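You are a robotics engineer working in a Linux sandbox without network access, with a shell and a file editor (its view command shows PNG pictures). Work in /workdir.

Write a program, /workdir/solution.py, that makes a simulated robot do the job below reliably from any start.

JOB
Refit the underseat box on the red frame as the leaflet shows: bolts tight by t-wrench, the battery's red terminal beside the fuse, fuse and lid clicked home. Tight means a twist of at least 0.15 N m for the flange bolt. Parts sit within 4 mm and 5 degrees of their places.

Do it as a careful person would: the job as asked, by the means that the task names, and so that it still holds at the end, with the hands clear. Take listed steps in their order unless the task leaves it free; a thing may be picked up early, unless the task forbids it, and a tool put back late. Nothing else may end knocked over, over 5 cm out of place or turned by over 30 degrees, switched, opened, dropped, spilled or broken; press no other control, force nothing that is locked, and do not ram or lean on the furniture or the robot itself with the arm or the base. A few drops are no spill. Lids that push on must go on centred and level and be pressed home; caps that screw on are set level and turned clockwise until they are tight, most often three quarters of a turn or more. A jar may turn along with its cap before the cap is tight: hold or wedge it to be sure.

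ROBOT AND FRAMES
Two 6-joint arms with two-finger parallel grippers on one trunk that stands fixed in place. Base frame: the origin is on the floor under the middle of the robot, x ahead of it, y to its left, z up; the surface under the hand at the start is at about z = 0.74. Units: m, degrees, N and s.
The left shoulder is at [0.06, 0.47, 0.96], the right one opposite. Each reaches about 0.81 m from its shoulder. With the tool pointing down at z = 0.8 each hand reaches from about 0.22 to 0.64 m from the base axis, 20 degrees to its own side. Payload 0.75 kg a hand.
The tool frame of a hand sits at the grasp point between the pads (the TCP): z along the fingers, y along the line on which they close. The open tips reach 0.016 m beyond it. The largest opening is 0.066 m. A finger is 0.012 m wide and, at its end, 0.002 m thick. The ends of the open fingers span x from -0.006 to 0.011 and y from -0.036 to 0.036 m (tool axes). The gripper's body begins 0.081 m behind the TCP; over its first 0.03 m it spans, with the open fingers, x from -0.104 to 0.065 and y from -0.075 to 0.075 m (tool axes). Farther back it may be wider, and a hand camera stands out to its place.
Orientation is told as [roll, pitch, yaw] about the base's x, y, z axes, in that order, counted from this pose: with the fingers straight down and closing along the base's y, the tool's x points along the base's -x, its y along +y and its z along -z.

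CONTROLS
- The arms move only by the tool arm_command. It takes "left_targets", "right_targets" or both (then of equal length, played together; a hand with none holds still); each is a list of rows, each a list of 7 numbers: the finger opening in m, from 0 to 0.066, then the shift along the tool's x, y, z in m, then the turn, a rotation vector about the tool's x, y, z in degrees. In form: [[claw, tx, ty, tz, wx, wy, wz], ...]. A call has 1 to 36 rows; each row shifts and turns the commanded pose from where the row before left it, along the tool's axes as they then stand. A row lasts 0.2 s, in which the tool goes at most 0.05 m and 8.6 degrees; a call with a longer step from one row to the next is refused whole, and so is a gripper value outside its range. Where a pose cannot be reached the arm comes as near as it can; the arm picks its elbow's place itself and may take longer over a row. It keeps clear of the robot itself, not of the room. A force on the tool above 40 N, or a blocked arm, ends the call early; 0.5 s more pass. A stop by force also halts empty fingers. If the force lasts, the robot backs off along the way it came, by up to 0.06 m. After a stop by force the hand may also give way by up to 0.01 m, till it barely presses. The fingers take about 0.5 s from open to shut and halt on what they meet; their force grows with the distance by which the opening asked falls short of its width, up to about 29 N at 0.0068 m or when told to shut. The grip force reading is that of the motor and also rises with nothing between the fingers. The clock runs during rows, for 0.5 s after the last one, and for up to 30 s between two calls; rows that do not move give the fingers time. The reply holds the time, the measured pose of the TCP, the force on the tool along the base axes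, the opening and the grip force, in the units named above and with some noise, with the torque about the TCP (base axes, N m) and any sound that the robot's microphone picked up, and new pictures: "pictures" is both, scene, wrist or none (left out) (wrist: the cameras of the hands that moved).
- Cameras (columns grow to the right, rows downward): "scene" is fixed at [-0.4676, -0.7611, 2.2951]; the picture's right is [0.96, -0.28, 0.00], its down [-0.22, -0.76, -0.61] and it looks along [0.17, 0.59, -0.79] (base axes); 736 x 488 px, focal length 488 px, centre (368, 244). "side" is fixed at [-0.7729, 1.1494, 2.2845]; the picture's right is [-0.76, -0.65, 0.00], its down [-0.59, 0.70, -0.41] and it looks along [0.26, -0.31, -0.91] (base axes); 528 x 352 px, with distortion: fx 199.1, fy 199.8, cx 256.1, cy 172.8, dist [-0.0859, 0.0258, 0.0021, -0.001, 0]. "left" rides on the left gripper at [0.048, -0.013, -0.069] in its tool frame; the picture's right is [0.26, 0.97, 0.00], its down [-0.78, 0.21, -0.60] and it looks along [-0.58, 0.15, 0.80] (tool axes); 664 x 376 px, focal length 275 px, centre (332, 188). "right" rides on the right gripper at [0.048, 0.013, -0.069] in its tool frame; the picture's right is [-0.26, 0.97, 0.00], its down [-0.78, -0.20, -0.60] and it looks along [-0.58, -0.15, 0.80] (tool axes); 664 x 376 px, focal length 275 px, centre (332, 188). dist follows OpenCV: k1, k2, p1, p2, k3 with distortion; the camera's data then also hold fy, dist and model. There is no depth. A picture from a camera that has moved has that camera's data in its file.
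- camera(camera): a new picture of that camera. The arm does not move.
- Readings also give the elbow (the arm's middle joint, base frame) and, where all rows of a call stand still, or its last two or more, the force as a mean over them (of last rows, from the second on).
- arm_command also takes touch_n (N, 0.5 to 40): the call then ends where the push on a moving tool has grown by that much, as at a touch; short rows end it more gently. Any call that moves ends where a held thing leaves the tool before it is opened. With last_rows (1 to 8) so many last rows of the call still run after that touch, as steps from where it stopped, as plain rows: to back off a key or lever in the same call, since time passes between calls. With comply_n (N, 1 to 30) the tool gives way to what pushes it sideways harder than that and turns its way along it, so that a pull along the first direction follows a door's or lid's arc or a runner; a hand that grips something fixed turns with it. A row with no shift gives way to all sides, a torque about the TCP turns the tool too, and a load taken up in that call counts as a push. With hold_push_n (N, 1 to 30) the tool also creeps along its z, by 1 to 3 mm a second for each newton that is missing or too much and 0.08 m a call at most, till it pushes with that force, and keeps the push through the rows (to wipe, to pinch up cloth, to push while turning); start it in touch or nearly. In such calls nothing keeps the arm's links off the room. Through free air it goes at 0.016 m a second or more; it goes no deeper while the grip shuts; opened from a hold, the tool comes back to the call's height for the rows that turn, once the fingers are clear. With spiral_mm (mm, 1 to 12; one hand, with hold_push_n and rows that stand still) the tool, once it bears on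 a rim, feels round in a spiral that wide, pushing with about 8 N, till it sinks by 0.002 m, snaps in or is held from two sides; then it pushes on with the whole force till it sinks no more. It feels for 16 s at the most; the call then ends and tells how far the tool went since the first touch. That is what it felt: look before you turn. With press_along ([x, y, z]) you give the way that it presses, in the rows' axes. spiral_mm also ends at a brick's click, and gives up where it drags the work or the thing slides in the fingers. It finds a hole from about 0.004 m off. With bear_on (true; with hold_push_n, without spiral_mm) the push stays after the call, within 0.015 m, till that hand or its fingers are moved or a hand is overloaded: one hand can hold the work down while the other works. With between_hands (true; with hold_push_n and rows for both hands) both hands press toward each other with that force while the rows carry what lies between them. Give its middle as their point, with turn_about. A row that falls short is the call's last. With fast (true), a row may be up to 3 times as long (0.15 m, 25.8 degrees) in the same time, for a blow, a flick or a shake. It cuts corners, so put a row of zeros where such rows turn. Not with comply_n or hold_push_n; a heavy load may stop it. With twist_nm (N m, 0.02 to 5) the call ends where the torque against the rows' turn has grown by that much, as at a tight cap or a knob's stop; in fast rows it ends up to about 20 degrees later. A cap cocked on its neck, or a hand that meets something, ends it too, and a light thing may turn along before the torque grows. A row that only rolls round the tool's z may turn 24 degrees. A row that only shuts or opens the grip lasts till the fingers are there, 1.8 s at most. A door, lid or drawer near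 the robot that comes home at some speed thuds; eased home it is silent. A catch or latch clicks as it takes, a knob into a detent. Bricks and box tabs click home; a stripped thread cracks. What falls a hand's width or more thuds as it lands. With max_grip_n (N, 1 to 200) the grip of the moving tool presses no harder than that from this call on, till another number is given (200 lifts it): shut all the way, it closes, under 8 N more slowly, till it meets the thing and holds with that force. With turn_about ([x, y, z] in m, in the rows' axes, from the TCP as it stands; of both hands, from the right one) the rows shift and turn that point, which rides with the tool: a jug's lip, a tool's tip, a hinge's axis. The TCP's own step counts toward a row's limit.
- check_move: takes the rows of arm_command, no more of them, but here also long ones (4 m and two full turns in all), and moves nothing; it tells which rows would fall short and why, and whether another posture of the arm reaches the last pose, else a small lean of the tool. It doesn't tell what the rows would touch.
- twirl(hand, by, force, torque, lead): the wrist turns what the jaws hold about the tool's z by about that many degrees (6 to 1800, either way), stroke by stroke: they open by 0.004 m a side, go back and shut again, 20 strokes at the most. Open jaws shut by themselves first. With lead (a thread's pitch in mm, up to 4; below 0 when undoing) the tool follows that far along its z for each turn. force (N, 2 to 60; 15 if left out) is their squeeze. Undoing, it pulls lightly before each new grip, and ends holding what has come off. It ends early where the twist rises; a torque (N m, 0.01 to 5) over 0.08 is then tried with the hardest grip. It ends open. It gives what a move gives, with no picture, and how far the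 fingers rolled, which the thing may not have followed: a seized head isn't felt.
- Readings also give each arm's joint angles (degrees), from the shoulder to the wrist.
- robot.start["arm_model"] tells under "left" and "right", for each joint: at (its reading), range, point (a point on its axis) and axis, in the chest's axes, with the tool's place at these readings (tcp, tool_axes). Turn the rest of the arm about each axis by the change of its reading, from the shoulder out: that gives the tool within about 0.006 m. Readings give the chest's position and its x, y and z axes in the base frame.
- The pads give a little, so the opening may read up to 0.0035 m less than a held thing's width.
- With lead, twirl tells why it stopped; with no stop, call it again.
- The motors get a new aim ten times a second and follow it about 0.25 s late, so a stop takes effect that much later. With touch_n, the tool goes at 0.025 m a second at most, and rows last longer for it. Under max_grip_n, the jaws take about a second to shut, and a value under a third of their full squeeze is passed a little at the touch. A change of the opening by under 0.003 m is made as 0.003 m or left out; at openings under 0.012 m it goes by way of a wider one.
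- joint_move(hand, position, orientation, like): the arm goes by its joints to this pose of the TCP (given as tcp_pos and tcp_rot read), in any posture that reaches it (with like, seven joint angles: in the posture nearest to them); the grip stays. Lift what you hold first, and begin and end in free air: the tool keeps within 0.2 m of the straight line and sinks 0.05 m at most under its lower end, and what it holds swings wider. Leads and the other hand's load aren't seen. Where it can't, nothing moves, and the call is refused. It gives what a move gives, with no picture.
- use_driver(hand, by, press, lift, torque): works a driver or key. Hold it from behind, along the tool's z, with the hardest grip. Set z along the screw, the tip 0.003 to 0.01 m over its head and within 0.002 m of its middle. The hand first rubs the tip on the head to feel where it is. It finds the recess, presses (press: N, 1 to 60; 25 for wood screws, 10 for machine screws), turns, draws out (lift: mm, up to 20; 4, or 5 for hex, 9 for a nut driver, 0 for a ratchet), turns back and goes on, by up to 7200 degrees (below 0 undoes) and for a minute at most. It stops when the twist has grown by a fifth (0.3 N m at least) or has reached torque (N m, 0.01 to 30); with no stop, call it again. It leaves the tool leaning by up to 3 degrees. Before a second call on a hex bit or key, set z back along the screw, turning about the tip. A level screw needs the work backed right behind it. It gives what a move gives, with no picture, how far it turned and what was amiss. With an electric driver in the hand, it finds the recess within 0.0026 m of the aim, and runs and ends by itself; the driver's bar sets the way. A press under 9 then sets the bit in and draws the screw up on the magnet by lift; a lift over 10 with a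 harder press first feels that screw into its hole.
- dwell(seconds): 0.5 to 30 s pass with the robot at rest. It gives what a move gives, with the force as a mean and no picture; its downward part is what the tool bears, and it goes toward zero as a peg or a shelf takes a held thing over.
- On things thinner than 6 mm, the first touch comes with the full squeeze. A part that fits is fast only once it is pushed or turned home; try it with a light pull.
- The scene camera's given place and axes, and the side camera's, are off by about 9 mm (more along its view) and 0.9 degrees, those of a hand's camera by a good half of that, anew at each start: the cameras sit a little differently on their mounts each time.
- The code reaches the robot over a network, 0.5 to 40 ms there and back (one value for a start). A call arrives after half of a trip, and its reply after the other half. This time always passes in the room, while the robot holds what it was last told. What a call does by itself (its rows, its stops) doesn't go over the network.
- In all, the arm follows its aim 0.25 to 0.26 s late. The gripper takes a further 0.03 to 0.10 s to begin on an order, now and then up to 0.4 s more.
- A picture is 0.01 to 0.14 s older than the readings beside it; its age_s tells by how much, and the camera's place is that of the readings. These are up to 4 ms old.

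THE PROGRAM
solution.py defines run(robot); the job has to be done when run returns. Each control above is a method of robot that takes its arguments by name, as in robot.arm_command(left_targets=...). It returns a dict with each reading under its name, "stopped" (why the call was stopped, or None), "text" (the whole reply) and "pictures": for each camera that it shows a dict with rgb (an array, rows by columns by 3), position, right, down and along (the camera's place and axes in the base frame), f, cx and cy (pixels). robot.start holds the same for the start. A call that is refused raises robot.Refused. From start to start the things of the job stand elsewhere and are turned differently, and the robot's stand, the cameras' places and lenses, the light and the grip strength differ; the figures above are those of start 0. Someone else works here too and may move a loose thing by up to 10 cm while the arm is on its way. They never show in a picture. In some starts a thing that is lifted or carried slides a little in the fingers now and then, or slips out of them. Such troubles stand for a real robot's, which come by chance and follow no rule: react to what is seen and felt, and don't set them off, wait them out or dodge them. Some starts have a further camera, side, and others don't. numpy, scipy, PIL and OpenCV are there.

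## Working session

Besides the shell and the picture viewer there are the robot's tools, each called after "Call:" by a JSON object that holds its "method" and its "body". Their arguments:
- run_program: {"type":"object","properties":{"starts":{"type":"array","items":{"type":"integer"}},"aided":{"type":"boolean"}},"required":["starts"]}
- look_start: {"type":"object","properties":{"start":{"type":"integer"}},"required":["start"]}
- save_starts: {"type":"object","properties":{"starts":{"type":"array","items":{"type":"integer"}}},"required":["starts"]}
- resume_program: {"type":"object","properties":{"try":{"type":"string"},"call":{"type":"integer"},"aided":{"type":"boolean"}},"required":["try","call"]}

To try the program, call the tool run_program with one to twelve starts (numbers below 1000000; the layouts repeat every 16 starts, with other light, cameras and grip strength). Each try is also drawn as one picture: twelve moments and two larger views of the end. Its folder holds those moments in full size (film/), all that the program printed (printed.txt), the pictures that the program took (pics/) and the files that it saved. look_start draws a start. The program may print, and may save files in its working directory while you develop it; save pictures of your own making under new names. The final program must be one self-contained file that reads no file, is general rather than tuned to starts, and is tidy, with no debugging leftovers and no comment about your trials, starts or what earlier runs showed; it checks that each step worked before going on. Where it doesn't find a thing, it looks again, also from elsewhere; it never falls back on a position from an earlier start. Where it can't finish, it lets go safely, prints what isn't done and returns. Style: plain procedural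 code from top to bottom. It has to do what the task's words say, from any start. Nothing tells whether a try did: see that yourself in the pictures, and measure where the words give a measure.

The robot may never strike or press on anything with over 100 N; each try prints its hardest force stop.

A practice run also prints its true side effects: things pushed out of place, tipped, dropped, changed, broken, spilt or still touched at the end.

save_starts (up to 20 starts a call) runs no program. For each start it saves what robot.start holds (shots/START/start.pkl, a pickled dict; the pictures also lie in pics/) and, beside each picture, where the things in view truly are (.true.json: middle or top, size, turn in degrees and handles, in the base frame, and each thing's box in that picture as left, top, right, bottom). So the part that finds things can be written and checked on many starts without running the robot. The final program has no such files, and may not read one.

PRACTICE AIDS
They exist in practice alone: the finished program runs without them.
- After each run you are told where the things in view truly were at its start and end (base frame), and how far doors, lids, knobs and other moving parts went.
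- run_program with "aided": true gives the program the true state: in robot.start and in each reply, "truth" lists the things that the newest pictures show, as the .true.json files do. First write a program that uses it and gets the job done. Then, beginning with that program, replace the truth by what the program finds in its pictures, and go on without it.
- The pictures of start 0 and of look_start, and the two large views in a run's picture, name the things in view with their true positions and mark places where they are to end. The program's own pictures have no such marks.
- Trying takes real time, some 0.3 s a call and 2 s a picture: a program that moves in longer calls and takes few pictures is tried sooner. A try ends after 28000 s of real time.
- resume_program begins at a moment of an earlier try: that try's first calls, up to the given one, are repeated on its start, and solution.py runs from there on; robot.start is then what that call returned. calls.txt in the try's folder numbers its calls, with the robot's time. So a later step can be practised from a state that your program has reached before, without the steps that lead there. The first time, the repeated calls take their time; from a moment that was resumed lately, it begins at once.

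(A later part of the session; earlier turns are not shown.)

```bash
cd /workdir && ls src dev runs
```

```text
dev:
ba0.py
ba1.py
base0.py
bx.py
c0.py
c1.py
cal0.py
cv.py
dbg.py
e1.py
e10.py
e11.py
e12.py
e13.py
e2.py
e3.py
e4.py
e5.py
e6.py
e7.py
e8.py
e9.py
edgefit.py
fit0.py
k2.py
k3.py
kba.py
kin.py
ld.py
mk.sh
mont.py
mot0.py
mot1.py
off.py
ortho.py
sh.py
truth.py
w0.py

runs:
002_start1
003_start0
004_start0
005_start0
006_start0
007_start0
008_start0
009_start0
010_start0
011_start0
012_start0
013_start0
014_start0
015_start0
016_start0
017_start0
018_start0
019_start0
020_start0
021_start0
022_start0
023_start0

src:
p1.py
p2.py
p3.py
p4.py
p6.py
```

```bash
cd /workdir && cat src/p1*.py src/p2*.py
```

```text
"""Refit the underseat box on the red frame: box, four bolts, battery, fuse, lid."""
from itertools import combinations, product

import cv2
import numpy as np
import scipy.sparse as sparse
from scipy.sparse.csgraph import connected_components, dijkstra
from scipy.spatial.transform import Rotation

MM = 0.001
X, Y, Z = np.eye(3)
HANDS = ('left', 'right')
OTHER = {'left': 'right', 'right': 'left'}
SIDE = {'left': 1, 'right': -1}
RANDOM = np.random.default_rng(0)

NOW = {}      # the robot, its last readings and the height of the table
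ARM = {}      # for each hand: its calibration, its last order and what it holds
WORLD = {}    # for each thing: the blocks that the arms have to keep clear of


class Failed(Exception):
    """A step could not be done."""


# ---------------------------------------------------------------- geometry

def unit(v):
    return np.asarray(v, float) / np.linalg.norm(v, axis=-1, keepdims=True)


def rot(axis, degrees):
    return Rotation.from_rotvec(np.asarray(axis, float) * np.radians(degrees)).as_matrix()


def rz(degrees):
    c, s = np.cos(np.radians(degrees)), np.sin(np.radians(degrees))
    return np.array([[c, -s, 0], [s, c, 0], [0, 0, 1]])


def ry(degrees):
    c, s = np.cos(np.radians(degrees)), np.sin(np.radians(degrees))
    return np.array([[c, 0, s], [0, 1, 0], [-s, 0, c]])


def rvec(R):
    return np.degrees(Rotation.from_matrix(R).as_rotvec())


def pose(R, p=(0, 0, 0)):
    T = np.eye(4)
    T[:3, :3], T[:3, 3] = R, p
    return T


def shift(p):
    return pose(np.eye(3), p)


def up(height):
    return shift(Z * height)


def about(point, R):
    return shift(point) @ pose(R) @ shift(-np.asarray(point))


def inv(T):
    return pose(T[:3, :3].T, -T[:3, :3].T @ T[:3, 3])


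def at(T, points):
    return np.asarray(points, float) @ T[:3, :3].T + T[:3, 3]


def twist(v):
    """The pose for a shift in mm and a rotation vector in degrees."""
    return pose(rot(v[3:], 1), np.asarray(v[:3]) * MM)


def apart(A, B):
    return np.linalg.norm(A[:3, 3] - B[:3, 3])


def angle(A, B):
    cosine = (np.sum(A[:3, :3] * B[:3, :3]) - 1) / 2
    return np.degrees(np.arccos(np.clip(cosine, -1, 1)))


def between(A, B, t):
    R = rot(rvec(B[:3, :3] @ A[:3, :3].T), t) @ A[:3, :3]
    return pose(R, A[:3, 3] + t * (B - A)[:3, 3])


def bearing(v):
    return np.degrees(np.arctan2(v[1], v[0]))


def slant(v):
    """The angle between a direction and the vertical."""
    return np.degrees(np.arctan2(np.hypot(v[0], v[1]), v[2]))


def wrap(degrees, period=360):
    return (np.asarray(degrees) + period / 2) % period - period / 2


def level(T):
    return pose(rz(bearing(T[:3, 0])), T[:3, 3])


# -------------------------------------------------------------- kinematics

DOWN = np.diag([-1.0, 1, -1])
SHOULDER = {h: np.array([0.06, 0.47 * SIDE[h], 0.96]) for h in HANDS}
JOINT_SIGN = {'left': np.array([-1.0, 1, 1, -1, 1, -1]), 'right': np.ones(6)}
UPPER_ARM, FOREARM, HAND = np.array([0.0595, 0, 0.3]), 0.3, 0.1998
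LOWEST = np.array([-175, -104, 2, -175, -105, -175])
HIGHEST = np.array([175, 70, 178, 175, 126, 175])
STIFFNESS = np.array([43, 265, 227, 12, 37, 10])
PAD = np.array([2.7, 0, 12]) * MM    # middle of the fingertips' pads in the tool frame


def pointing(azimuth, tilt, roll=0):
    """The tool leaning from straight down toward an azimuth; with no roll its camera is low."""
    return rz(azimuth) @ ry(-tilt) @ DOWN @ rz(roll)


def chain(h, q):
    """The joints' axes, a point on each of them, and the pose of the tool."""
    R1 = rz(q[0])
    R2 = R1 @ ry(q[1])
    R3 = R2 @ ry(q[2])
    R4 = R3 @ rz(q[3])
    R5 = R4 @ ry(q[4])
    elbow = SHOULDER[h] + R2 @ UPPER_ARM
    wrist = elbow + R3[:, 2] * FOREARM
    axes = np.array([Z, R1[:, 1], R2[:, 1], R3[:, 2], R4[:, 1], R5[:, 2]])
    points = np.array([SHOULDER[h], SHOULDER[h], elbow, wrist, wrist, wrist])
    return axes, points, pose(R5 @ rz(q[5]), wrist + R5[:, 2] * HAND)


def fk(h, q):
    return chain(h, q)[2]


def ik(h, T, near, margin):
    """The joint angles nearest to `near` that reach T, or None."""
    w = T[:3, 3] - T[:3, 2] * HAND - SHOULDER[h]
    upper, crank = np.linalg.norm(UPPER_ARM), slant(UPPER_ARM)
    cosine = (w @ w - upper ** 2 - FOREARM ** 2) / (2 * upper * FOREARM)
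    if abs(cosine) > 1 - max(margin, 0) * 0.004:
        return None
    bend = np.arccos(cosine)
    lead = np.degrees(np.arctan2(FOREARM * np.sin(bend), upper + FOREARM * cosine))
    arm = [bearing(w), slant(w) - lead - crank, np.degrees(bend) + crank]
    M = (rz(arm[0]) @ ry(arm[1] + arm[2])).T @ T[:3, :3]
    a, b, c = bearing(M[:, 2]), slant(M[:, 2]), bearing([-M[2, 0], M[2, 1]])
    both = [np.array(arm + [a, b, c]), np.array(arm + [wrap(a + 180), -b, wrap(c + 180)])]
    fit = [q for q in both if np.all(q > LOWEST + margin) and np.all(q < HIGHEST - margin)]
    return min(fit, key=lambda q: np.abs(q - near).sum(), default=None)


def read_pose(h):
    R = Rotation.from_euler('xyz', NOW['read'][h + '_tcp_rot'], degrees=True).as_matrix()
    return pose(R @ DOWN, NOW['read'][h + '_tcp_pos'])


def joints(h):
    """The joint angles as read, made finer by the reading of the tool's pose."""
    q = np.delete(NOW['read'][h + '_joint angles'], 2) * JOINT_SIGN[h]
    fine = ik(h, read_pose(h), q, -10)
    return fine if fine is not None and np.abs(fine - q).max() < 0.15 else q


def opening(h):
    return NOW['read'][h + '_finger_gap']


def tool_at(h, q):
    """Where the tool truly is at these joint readings."""
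    return ARM[h]['base'] @ fk(h, q + ARM[h]['offsets'])


def here(h):
    return tool_at(h, joints(h))


def goal(h):
    return tool_at(h, ARM[h]['q'])


def solve(h, T, near=None, margin=5):
    """The joint readings at which the tool truly is at T, or None."""
    q = ik(h, inv(ARM[h]['base']) @ T, ARM[h]['q'] if near is None else near, margin)
    return None if q is None else q - ARM[h]['offsets']


def arc(h, q0, q1, step=0.035, turn=7):
    """Even steps of the joints from q0 to q1."""
    Ts = [fk(h, q) for q in np.linspace(q0, q1, 7)]
    longest = max(max(apart(A, B) / step, angle(A, B) / turn) for A, B in zip(Ts, Ts[1:]))
    return list(np.linspace(q0, q1, int(6 * longest) + 2)[1:])


def trace(h, q0, poses):
    """The joint angles along some poses of the tool, or None if one can't be reached."""
    qs = [q0]
    for T in poses:
        q = solve(h, T, qs[-1], 2)
        if q is None or np.abs(q - qs[-1]).max() > 35:
            return None
        qs.append(q)
    return qs[1:]


def straight(h, q0, B, step=0.02, turn=6):
    A = tool_at(h, q0)
    n = int(max(apart(A, B) / step, angle(A, B) / turn)) + 1
    return trace(h, q0, [between(A, B, (i + 1) / n) for i in range(n)])


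# ------------------------------------------------- driving the soft joints

def call(control, **arguments):
    reply = getattr(NOW['robot'], control)(**arguments)
    if 'left_tcp_pos' in reply:
        NOW['read'] = reply
    return reply


def torques(h, q, force, point):
    """The joint torques from a force on a point that is given in the tool frame."""
    axes, points, T = chain(h, q)
    return np.cross(axes, at(T, point) - points) @ force


def aim(h, q, way=0, force=None):
    """The aim that holds the joints at q against gravity, and against friction on their way."""
    axes, points, T = chain(h, q)
    shoulder, elbow, wrist = points[1:4]
    links = ((0.8, 0.3 * shoulder + 0.7 * elbow, 2), (0.35, 0.65 * elbow + 0.35 * wrist, 3),
             (0.45, 0.15 * elbow + 0.85 * wrist, 4), (0.85, wrist + 0.07 * T[:3, 2], 6))
    own = np.zeros(6)
    for mass, centre, n in links:
        own[:n] -= 9.81 * mass * np.cross(axes[:n], centre - points[:n])[:, 2]
    load = torques(h, q, -9.81 * ARM[h]['mass'] * Z, ARM[h]['centre'])
    push = 0 if force is None else torques(h, q, force, ARM[h]['contact'])
    sag = own * [0, 0.125, 0.15, 0.5, 0.3, 0] + np.degrees((load - push) / STIFFNESS)
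    friction = [0.13, 0.19, 0.12, 0.22, 0.25, 0.11] + np.abs(own + load) * [0, 0.08, 0.083, 0.12, 0, 0]
    return q - sag + friction * way


def send(h, aims, gap=None, **options):
    """Play a list of joint aims as rows; `gap` is one opening, or one for each aim."""
    arm, rows = ARM[h], []
    gaps = np.broadcast_to(arm['gap'] if gap is None else gap, len(aims))
    for q, claw in zip(aims, gaps):
        A, B = fk(h, arm['aim']), fk(h, q)
        n = int(max(apart(A, B) / 0.04, angle(A, B) / 7.5)) + 1
        for step in np.linspace(arm['aim'], q, n + 1)[1:]:
            B = fk(h, step)
            D, A = inv(A) @ B, B
            rows.append([float(x) for x in (claw, *D[:3, 3], *rvec(D[:3, :3]))])
        arm['aim'], arm['gap'] = q, claw
    for i in range(0, len(rows), 36):
        reply = call('arm_command', **{h + '_targets': rows[i:i + 36]}, **options)
        if reply['stopped']:
            resync(h)
            return False
    return True


def resync(h):
    """Order the pose in which the arm is, so that the running sum of the rows is known again."""
    arm = ARM[h]
    arm['q'] = joints(h)
    arm['aim'] = aim(h, arm['q'])
    T = fk(h, arm['aim'])
    turn = Rotation.from_matrix(T[:3, :3] @ DOWN).as_euler('xyz', degrees=True)
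    like = np.insert(arm['q'] * JOINT_SIGN[h], 2, 0)
    call('joint_move', hand=h, position=T[:3, 3].tolist(), orientation=turn.tolist(), like=like.tolist())


def follow(h, qs, gap=None, force=None, **options):
    """Lead the joints through qs, taking up their friction on the way and easing off at the end."""
    last, way, aims = joints(h), np.zeros(6), []
    for q in qs:
        moves = np.abs(q - last) > 0.03
        way, last = np.where(moves, np.sign(q - last), way), np.where(moves, q, last)
        aims.append(aim(h, q, 0.85 * way, force))
    ARM[h]['q'] = qs[-1]
    return send(h, aims + [aims[-1], aim(h, qs[-1], 0, force)], gap, **options)


def learn(h, gain=0.2):
    """The sum of the rows drifts: after a move in free air, correct it by where the arm came to rest."""
    ARM[h]['aim'] = ARM[h]['aim'] + gain * np.clip(joints(h) - ARM[h]['q'], -2, 2)


def line(h, T, gap=None, step=0.02, turn=6, **options):
    qs = straight(h, ARM[h]['q'], T, step, turn)
    if qs is None:
        raise Failed('a straight move is out of reach')
    return follow(h, qs, gap, **options)


def grip(h, gap, rows=2, **options):
    send(h, [ARM[h]['aim']] * rows, gap, **options)
    return opening(h)


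def settle(h, point, target, tolerance=0.0005, weight=(1, 1, 0.5), tries=8):
    """Bring a point of the tool to its target by small pushes on a few joints at a time."""
    weight, boost = np.array(weight, float), np.full(6, 0.55)
    scatter = np.array([0.2, 0.35, 0.3, 0.2, 0.2]) * MM
    for attempt in range(tries + 1):
        q = joints(h)
        error = (target - at(tool_at(h, q), point)) * weight
        if np.linalg.norm(error) < tolerance or attempt == tries:
            break
        J = np.radians([torques(h, q, row, point) for row in np.diag(weight)])
        plans = []
        for some in (list(c) for n in (1, 2, 3) for c in combinations(range(5), n)):
            dq = np.zeros(6)
            dq[some] = np.linalg.solve(J[:, some].T @ J[:, some] + 4e-7 * np.eye(len(some)), J[:, some].T @ error)
            plans.append((np.sum((error - J @ dq) ** 2) + 4e-7 * dq @ dq + np.sum(scatter[some] ** 2), dq))
        dq = min(plans, key=lambda plan: plan[0])[1]
        send(h, [aim(h, q + dq, np.sign(dq) * boost)] * 2 + [aim(h, q + dq)])
        done = np.divide(joints(h) - q, dq, out=np.ones(6), where=dq != 0)
        boost += 0.25 * (done < 0.5) - 0.2 * (done > 1.5)
    ARM[h]['q'] = q
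    return np.linalg.norm(error) < tolerance


def hold(h, points=(), mass=0, centre=PAD, contact=PAD):
    """Note what a hand holds: its outline, mass, centre and bearing point, in the tool frame."""
    ARM[h].update(held=np.reshape(points, (-1, 3)), mass=mass, centre=centre, contact=contact)


def begin(robot):
    NOW.update(robot=robot, read=robot.start, table=0.74)
    WORLD.clear()
    for h in HANDS:
        s = SIDE[h]
        axes = [[0.2565 * s, 0.9666, 0], [-0.7752, 0.2057 * s, -0.5972], [-0.5772, 0.1532 * s, 0.8021]]
        mount = pose(Rotation.from_matrix(np.transpose(axes)).as_matrix(), [0.0477, -0.0127 * s, -0.0697])
        ARM[h] = dict(gap=0.066, base=np.eye(4), offsets=np.zeros(6), mount=mount)
        hold(h)
        resync(h)
```

```bash
cd /workdir && cat src/p3*.py src/p4*.py
```

```text
# ------------------------------------------------------------ keeping clear

def block(T, xs, ys, zs):
    """The six faces of a block that spans these ranges (mm) in the frame T."""
    normals = np.r_[T[:3, :3].T, -T[:3, :3].T]
    reach = np.array([xs[1], ys[1], zs[1], -xs[0], -ys[0], -zs[0]]) * MM
    return np.c_[normals, reach + normals @ T[:3, 3]]


def lattice(xs, ys, zs, spacing=20):
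    """Points that fill a block with these ranges (mm)."""
    rows = [np.linspace(a, b, int(np.ceil((b - a) / spacing)) + 1) for a, b in (xs, ys, zs)]
    return np.array(list(product(*rows))) * MM


def finger_outline(depths):
    """Points round one finger at these depths behind its tip (mm); y counts from its pad."""
    points = []
    for d in depths:
        back = np.interp(d, [0, 16, 66, 76, 97], [-2, -7, -29, -29, -22])
        front = np.interp(d, [0, 16, 46, 64, 97], [7.5, 11, 18, 28, 22])
        thick = np.interp(d, [0, 16, 56, 97], [2, 8.5, 25, 26])
        points += product((back, (back + front) / 2, front), (0, thick), [16 - d])
    return np.array(points) * MM


FINGER = finger_outline([0, 4, 8, 13, 19, 26, 35, 45, 56, 66, 80, 95])
GRIPPER = np.r_[lattice((-32, 25), (-75, 75), (-100, -81)), lattice((-104, -80), (-25, 25), (-130, -98)),
                lattice((-70, -50), (-25, 25), (-135, -108)), lattice((43, 65), (-25, 25), (-88, -68))]


def links(h, q):
    """Balls that cover the arm from the shoulder to the back of the gripper."""
    _, points, T = chain(h, q + ARM[h]['offsets'])
    stations = points[1], points[2], points[3], at(T, -0.115 * Z)
    return at(ARM[h]['base'], np.concatenate([np.linspace(a, b, n + 1)[1:]
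                                              for a, b, n in zip(stations, stations[1:], (6, 10, 3))]))


def hand_points(gap):
    finger = FINGER + Y * gap / 2
    return np.r_[finger, finger * [1, -1, 1], GRIPPER]


def distances(points, skip=()):
    """How far each point is from the nearest thing."""
    result = np.full(len(points), 1.0) if 'table' in skip else points[:, 2] - NOW['table']
    faces = [b for name, blocks in WORLD.items() if name not in skip for b in blocks]
    if faces:
        faces = np.transpose(faces, (1, 0, 2))
        heights = faces[..., :3] @ points.T - faces[..., 3:]
        result = np.minimum(result, heights.max(0).min(0))
    return result


def clearance(h, q, gap=None, skip=(), tips=0.0):
    """The room that arm, hand and load have at q; the fingertips may come closer by `tips`."""
    T, balls = tool_at(h, q), links(h, q)
    local = np.r_[hand_points(ARM[h]['gap'] if gap is None else gap),
                  ARM[h]['held'][:0 if 'load' in skip else None]]
    points = np.r_[at(T, local), balls]
    allowance = np.r_[tips * np.clip((local[:, 2] + 0.05) / 0.04, 0, 1), np.full(len(balls), -0.037)]
    room = np.min(distances(points, skip) + allowance)
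    if 'other arm' not in skip:
        g = OTHER[h]
        others = np.r_[links(g, ARM[g]['q'])[6:], at(goal(g), hand_points(ARM[g]['gap'])[::5])]
        if np.linalg.norm(others - T[:3, 3], axis=1).min() < 0.4:
            gaps = np.linalg.norm(points[::3, None] - others, axis=2) + np.minimum(allowance[::3, None], 0)
            room = min(room, gaps[:, :13].min() - 0.045, gaps[:, 13:].min() - 0.02)
    return room


def least_room(h, qs, gap=None, skip=(), tips=0.0):
    return -1 if qs is None else min(clearance(h, q, gap, skip, tips) for q in qs)


def parked(h):
    return np.array([-5 * SIDE[h], -35, 115, 0, 85, 0.0])


def route(h, q1, gap=None, margin=0.015):
    """A way for the joints to q1 that keeps clear of everything, or None."""
    q0 = ARM[h]['q']
    gap = max(ARM[h]['gap'], gap or 0)
    nodes = [q0, q1, parked(h)]
    for q in (q0, q1):
        T = tool_at(h, q)
        for rise, back in product((0, 0.04, 0.1, 0.18), (0, 0.05, 0.12)):
            nodes.append(solve(h, up(rise) @ T @ up(-back), q) if rise or back else None)
        nodes += [np.r_[q[0], parked(h)[1:3], q[3:]], np.r_[q[0], parked(h)[1:5], q[5]]]
    nodes += list((q0 + q1) / 2 + RANDOM.normal(0, 1, (30, 6)) * [15, 15, 15, 25, 25, 25] - [0, 15, 0, 0, 0, 0])
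    nodes = np.array([q for q in nodes if q is not None and np.all((q > LOWEST) & (q < HIGHEST))])
    cost = np.linalg.norm((nodes[:, None] - nodes) * [1, 1, 1, 0.4, 0.4, 0.2], axis=2) + 10
    rooms, checked = {}, {}
    while True:
        length, before = dijkstra(sparse.csr_matrix(cost), indices=1, return_predecessors=True)
        if np.isinf(length[0]):
            return None
        i, way = 0, []
        while i != 1:
            j = before[i]
            for k in {i, j} - set(rooms):
                rooms[k] = clearance(h, nodes[k], gap)
            if j > 1 and rooms[j] < margin:
                cost[j], cost[:, j] = 0, 0
                break
            if (i, j) not in checked:
                need = min(margin, rooms[i] - MM, rooms[j] - MM)
                checked[i, j] = all(clearance(h, q, gap) > need for q in arc(h, nodes[i], nodes[j], 0.02, 7))
            if not checked[i, j]:
                cost[i, j] = cost[j, i] = 0
                break
            way += arc(h, nodes[i], nodes[j]) + [nodes[j]] * int(j != 1)
            i = j
        else:
            return way


def travel(h, q, gap=None):
    way = route(h, q, gap)
    if way is None:
        raise Failed('there is no free way for the %s arm' % h)
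    if not follow(h, way, gap):
        raise Failed('the %s arm was stopped on its way' % h)
    learn(h)


def park(h):
    if np.abs(ARM[h]['q'] - parked(h)).max() > 2:
        travel(h, parked(h))


# ------------------------------------------------------------------ seeing

FOCAL, WIDTH, HEIGHT = 275.4, 664, 376
LENS = np.array([[FOCAL, 0, 331.5], [0, FOCAL, 187.5], [0, 0, 1]])


def project(camera, points):
    p = (np.asarray(points) - camera[:3, 3]) @ camera[:3, :3] @ LENS.T
    return p[..., :2] / np.maximum(p[..., 2:], 0.005)


def rays(camera, pixels):
    return unit(np.c_[pixels, np.ones(len(pixels))] @ np.linalg.inv(LENS).T @ camera[:3, :3].T)


def on_plane(camera, pixels, z):
    d = rays(camera, pixels)
    return camera[:3, 3] + d * ((z - camera[2, 3]) / np.minimum(d[:, 2:], -0.05))


def free_pixels(h, gap, grow=1.5):
    """The part of a hand's picture that its own fingers leave free."""
    mask = np.ones((HEIGHT, WIDTH), np.uint8)
    for side, depths in product((1, -1), ([0, 16, 46], [46, 56, 66, 75])):
        finger = (finger_outline(depths) + Y * gap / 2) * [1, side, 1]
        grown = (finger[:, None] + lattice(*[(-grow, grow)] * 3)).reshape(-1, 3)
        pixels = np.clip(project(ARM[h]['mount'], grown), -3000, 3000).astype(np.int32)
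        cv2.fillConvexPoly(mask, cv2.convexHull(pixels), 0)
    mask[:3] = mask[-3:] = mask[:, :3] = mask[:, -3:] = 0
    return mask


def place_view(view):
    h = view['hand']
    view['tool'] = tool_at(h, view['q'])
    view['camera'] = view['tool'] @ ARM[h]['mount']
    view['free'] = free_pixels(h, view['gap'])
    return view


def snap(h):
    picture = call('camera', camera=h)['pictures'][h]
    return place_view(dict(hand=h, rgb=picture['rgb'], q=joints(h), gap=opening(h)))


def hidden(eye, points, solids):
    """Which points lie behind one of these convex solids."""
    result = np.zeros(len(points), bool)
    way = unit(eye - points)
    far = np.linalg.norm(eye - points, axis=1)
    for faces in solids:
        rate = way @ faces[:, :3].T
        depth = faces[:, 3] - 0.15 * MM - points @ faces[:, :3].T
        t = depth / np.where(np.abs(rate) < 1e-9, 1e-9, rate)
        enter = np.where(rate < 0, t, 0).max(1)
        leave = np.minimum(np.where(rate >= 0, t, 9).min(1), far)
        result |= np.maximum(enter, 0) < leave
    return result


def look_pose(h, target, distance, tilt, azimuth, spin=0, row=130):
    """The tool's pose that shows a target between the open fingers, the camera leaning by `tilt`."""
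    mount = ARM[h]['mount']
    sight = rays(mount, [[332 + 8 * SIDE[h], row]])[0]
    R = pointing(azimuth, tilt, spin) @ rot(unit(np.cross(sight, Z)), slant(sight))
    return pose(R, target - R @ (mount[:3, 3] + sight * distance))


def look(h, target, distance=0.15, count=1, tilts=(0, 15, 30, 45), skip=()):
    """Pictures of a place from as many different sides as asked for and as can be reached."""
    target = np.asarray(target, float)
    radial = bearing(target - SHOULDER[h])
    solids = [b for name, blocks in WORLD.items() if name not in skip for b in blocks]
    options = []
    for far, tilt, turn, spin in product((1, 1.25, 1.6, 2.1), tilts, range(-180, 180, 30), (0, -50, 50, 180)):
        T = look_pose(h, target, distance * far, tilt, radial + turn, spin - turn * (spin == 180) + 0)
        q = solve(h, T, parked(h), 8)
        if q is not None and abs(q[3]) < 120:
            options.append((far, q, at(T, ARM[h]['mount'][:3, 3])))
    views, eyes = [], []
    while len(views) < count and options:
        def cost(option):
            far, q, eye = option
            alike = sum(max(0, 0.55 - np.linalg.norm(unit(eye - target) - unit(e - target))) for e in eyes)
            return far + 4 * alike + 0.002 * np.abs(q - ARM[h]['q']).sum() + 0.004 * slant(eye - target)
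        options.sort(key=cost)
        while options:
            _, q, eye = options.pop(0)
            if clearance(h, q, 0.066) > 0.015 and not hidden(eye, target[None], solids)[0]:
                way = route(h, q, 0.066)
                if way is not None and follow(h, way, 0.066):
                    learn(h)
                    views.append(snap(h))
                    eyes.append(eye)
                    break
    return views


# Things are known by their edges. A shape is made of prisms and of flat markings, all in mm.

def ring(radius, corners=20, x=0, y=0):
    a = np.arange(corners) * 2 * np.pi / corners
    return np.c_[x + radius * np.cos(a), y + radius * np.sin(a)]


def rectangle(xs, ys):
    return np.array([(xs[0], ys[0]), (xs[1], ys[0]), (xs[1], ys[1]), (xs[0], ys[1])], float)


def prism(outline, z0, z1, smooth=False):
    """The edges and faces of an upright prism whose outline runs anticlockwise."""
    a = np.c_[outline, np.zeros(len(outline))]
    b = np.roll(a, -1, 0)
    normals = unit(np.cross(b - a, Z))
    edges = []
    for i, n in enumerate(normals):
        edges += [(a[i] + Z * z1, b[i] + Z * z1, n, Z, True), (a[i] + Z * z0, b[i] + Z * z0, n, -Z, True),
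                  (a[i] + Z * z0, a[i] + Z * z1, n, normals[i - 1], not smooth)]
    faces = np.r_[np.c_[normals, np.sum(normals * a, 1) * MM], [[0, 0, 1, z1 * MM], [0, 0, -1, -z0 * MM]]]
    return edges, [faces]


def marking(outline, z, closed=True):
    a = np.c_[outline, np.full(len(outline), z)]
    return [(p, q, Z, Z, True) for p, q in zip(a, np.roll(a, -1, 0) if closed else a[1:])], []


def shape(spacing, *parts):
    """Sample the edges of some parts about every `spacing` mm."""
    rows = []
    for a, b, n1, n2, crease in (edge for edges, _ in parts for edge in edges):
        length = np.linalg.norm(b - a)
        n = max(1, round(length / spacing))
        rows += [((a + (b - a) * (i + 0.5) / n) * MM, unit(b - a), n1, n2, crease, length / n) for i in range(n)]
    names = 'points', 'along', 'face1', 'face2', 'crease', 'length'
    return dict(zip(names, map(np.array, zip(*rows))), solids=[s for _, solids in parts for s in solids])


def gradients(view, blur):
    """The structure tensor of a picture, spread over `blur` pixels."""
    if ('tensor', 0) not in view:
        image = cv2.GaussianBlur(np.log(view['rgb'].astype(np.float32) + 25), (0, 0), 0.6)
        gx, gy = (cv2.Scharr(image, -1, *order) / 32 for order in ((1, 0), (0, 1)))
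        view['tensor', 0] = np.dstack([(gx * gx).mean(2), (gx * gy).mean(2), (gy * gy).mean(2)])
    if ('tensor', blur) not in view:
        size = np.sqrt(view['tensor', 0][..., :1] + view['tensor', 0][..., 2:]) + 0.02
        view['tensor', blur] = cv2.GaussianBlur(view['tensor', 0] * (0.05 / size) ** 1.5, (0, 0), blur)
    return view['tensor', blur]


def seen_edges(view, model, T, solids=()):
    """The edge samples that a view shows of a shape at T: points, normals in the picture, weights."""
    camera = view['camera']
    eye = at(inv(T), camera[:3, 3])
    front1, front2 = (np.sum((eye - model['points']) * model[f], 1) > 0 for f in ('face1', 'face2'))
    k = np.flatnonzero(np.where(model['crease'], front1 | front2, front1 ^ front2))
    k = k[~hidden(eye, model['points'][k], model['solids'])]
    points = at(T, model['points'][k])
    pixels = project(camera, points)
    along = project(camera, points + model['along'][k] @ T[:3, :3].T * 0.1 * MM) - pixels + 1e-9
    u, v = np.clip(pixels, 0, [WIDTH - 1, HEIGHT - 1]).astype(int).T
    shown = (view['free'][v, u] > 0) & ~hidden(camera[:3, 3], points, solids)
    weight = model['length'][k] * np.minimum(np.linalg.norm(along, axis=1) * 10, 2.5)
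    return points[shown], unit(along[shown] @ [[0, 1], [-1, 0]]), weight[shown]


def edge_scores(views, model, T, changes, blur=0, solids=()):
    """How well the pictures' edges bear out a shape at T after each of some changes (mm, degrees)."""
    turns = Rotation.from_rotvec(np.radians(changes[:, 3:])).as_matrix()
    total, weights = np.zeros(len(changes)), 1e-9
    for view in views:
        points, n, weight = seen_edges(view, model, T, solids)
        if len(points):
            moved = (points - T[:3, 3]) @ turns.transpose(0, 2, 1) + T[:3, 3] + changes[:, None, :3] * MM
            pixels = project(view['camera'], moved).astype(np.float32)
            J = cv2.remap(gradients(view, blur), pixels, None, cv2.INTER_LINEAR)
            across = J[..., 0] * n[:, 0] ** 2 + 2 * J[..., 1] * n[:, 0] * n[:, 1] + J[..., 2] * n[:, 1] ** 2
            a, b = (np.sqrt(np.maximum(x, 0)) for x in (across, J[..., 0] + J[..., 2] - across))
            total += (a / (a + 0.05) - b / (b + 0.05)) @ weight
            weights += weight.sum()
    return total / weights, weights


def refine(views, model, T, spread, blurs=(2, 2, 1, 1, 0, 0, 0, 0), solids=(), pull=0.002):
    """The pose near T that fits the pictures best, and its score; `spread` is its doubt (mm, degrees)."""
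    spread = np.array(spread, float)
    root, moved = np.diag(spread), np.zeros(6)
    for blur in blurs:
        changes = RANDOM.normal(0, 1, (300, 6)) @ root
        changes[0] = 0
        scores = edge_scores(views, model, T, changes, blur, solids)[0]
        scores -= pull * np.sum(((moved + changes) / np.maximum(spread, 1e-9)) ** 2, 1)
        best = changes[np.argsort(-scores)[:20]]
        step = best[:10].mean(0)
        moved += step
        T = pose(rot(step[3:], 1) @ T[:3, :3], T[:3, 3] + step[:3] * MM)
        root = np.linalg.qr(np.r_[(best - step) / np.sqrt(14), 0.3 * root], mode='r')
    return T, edge_scores(views, model, T, np.zeros((1, 6)), 0, solids)[0][0]
```

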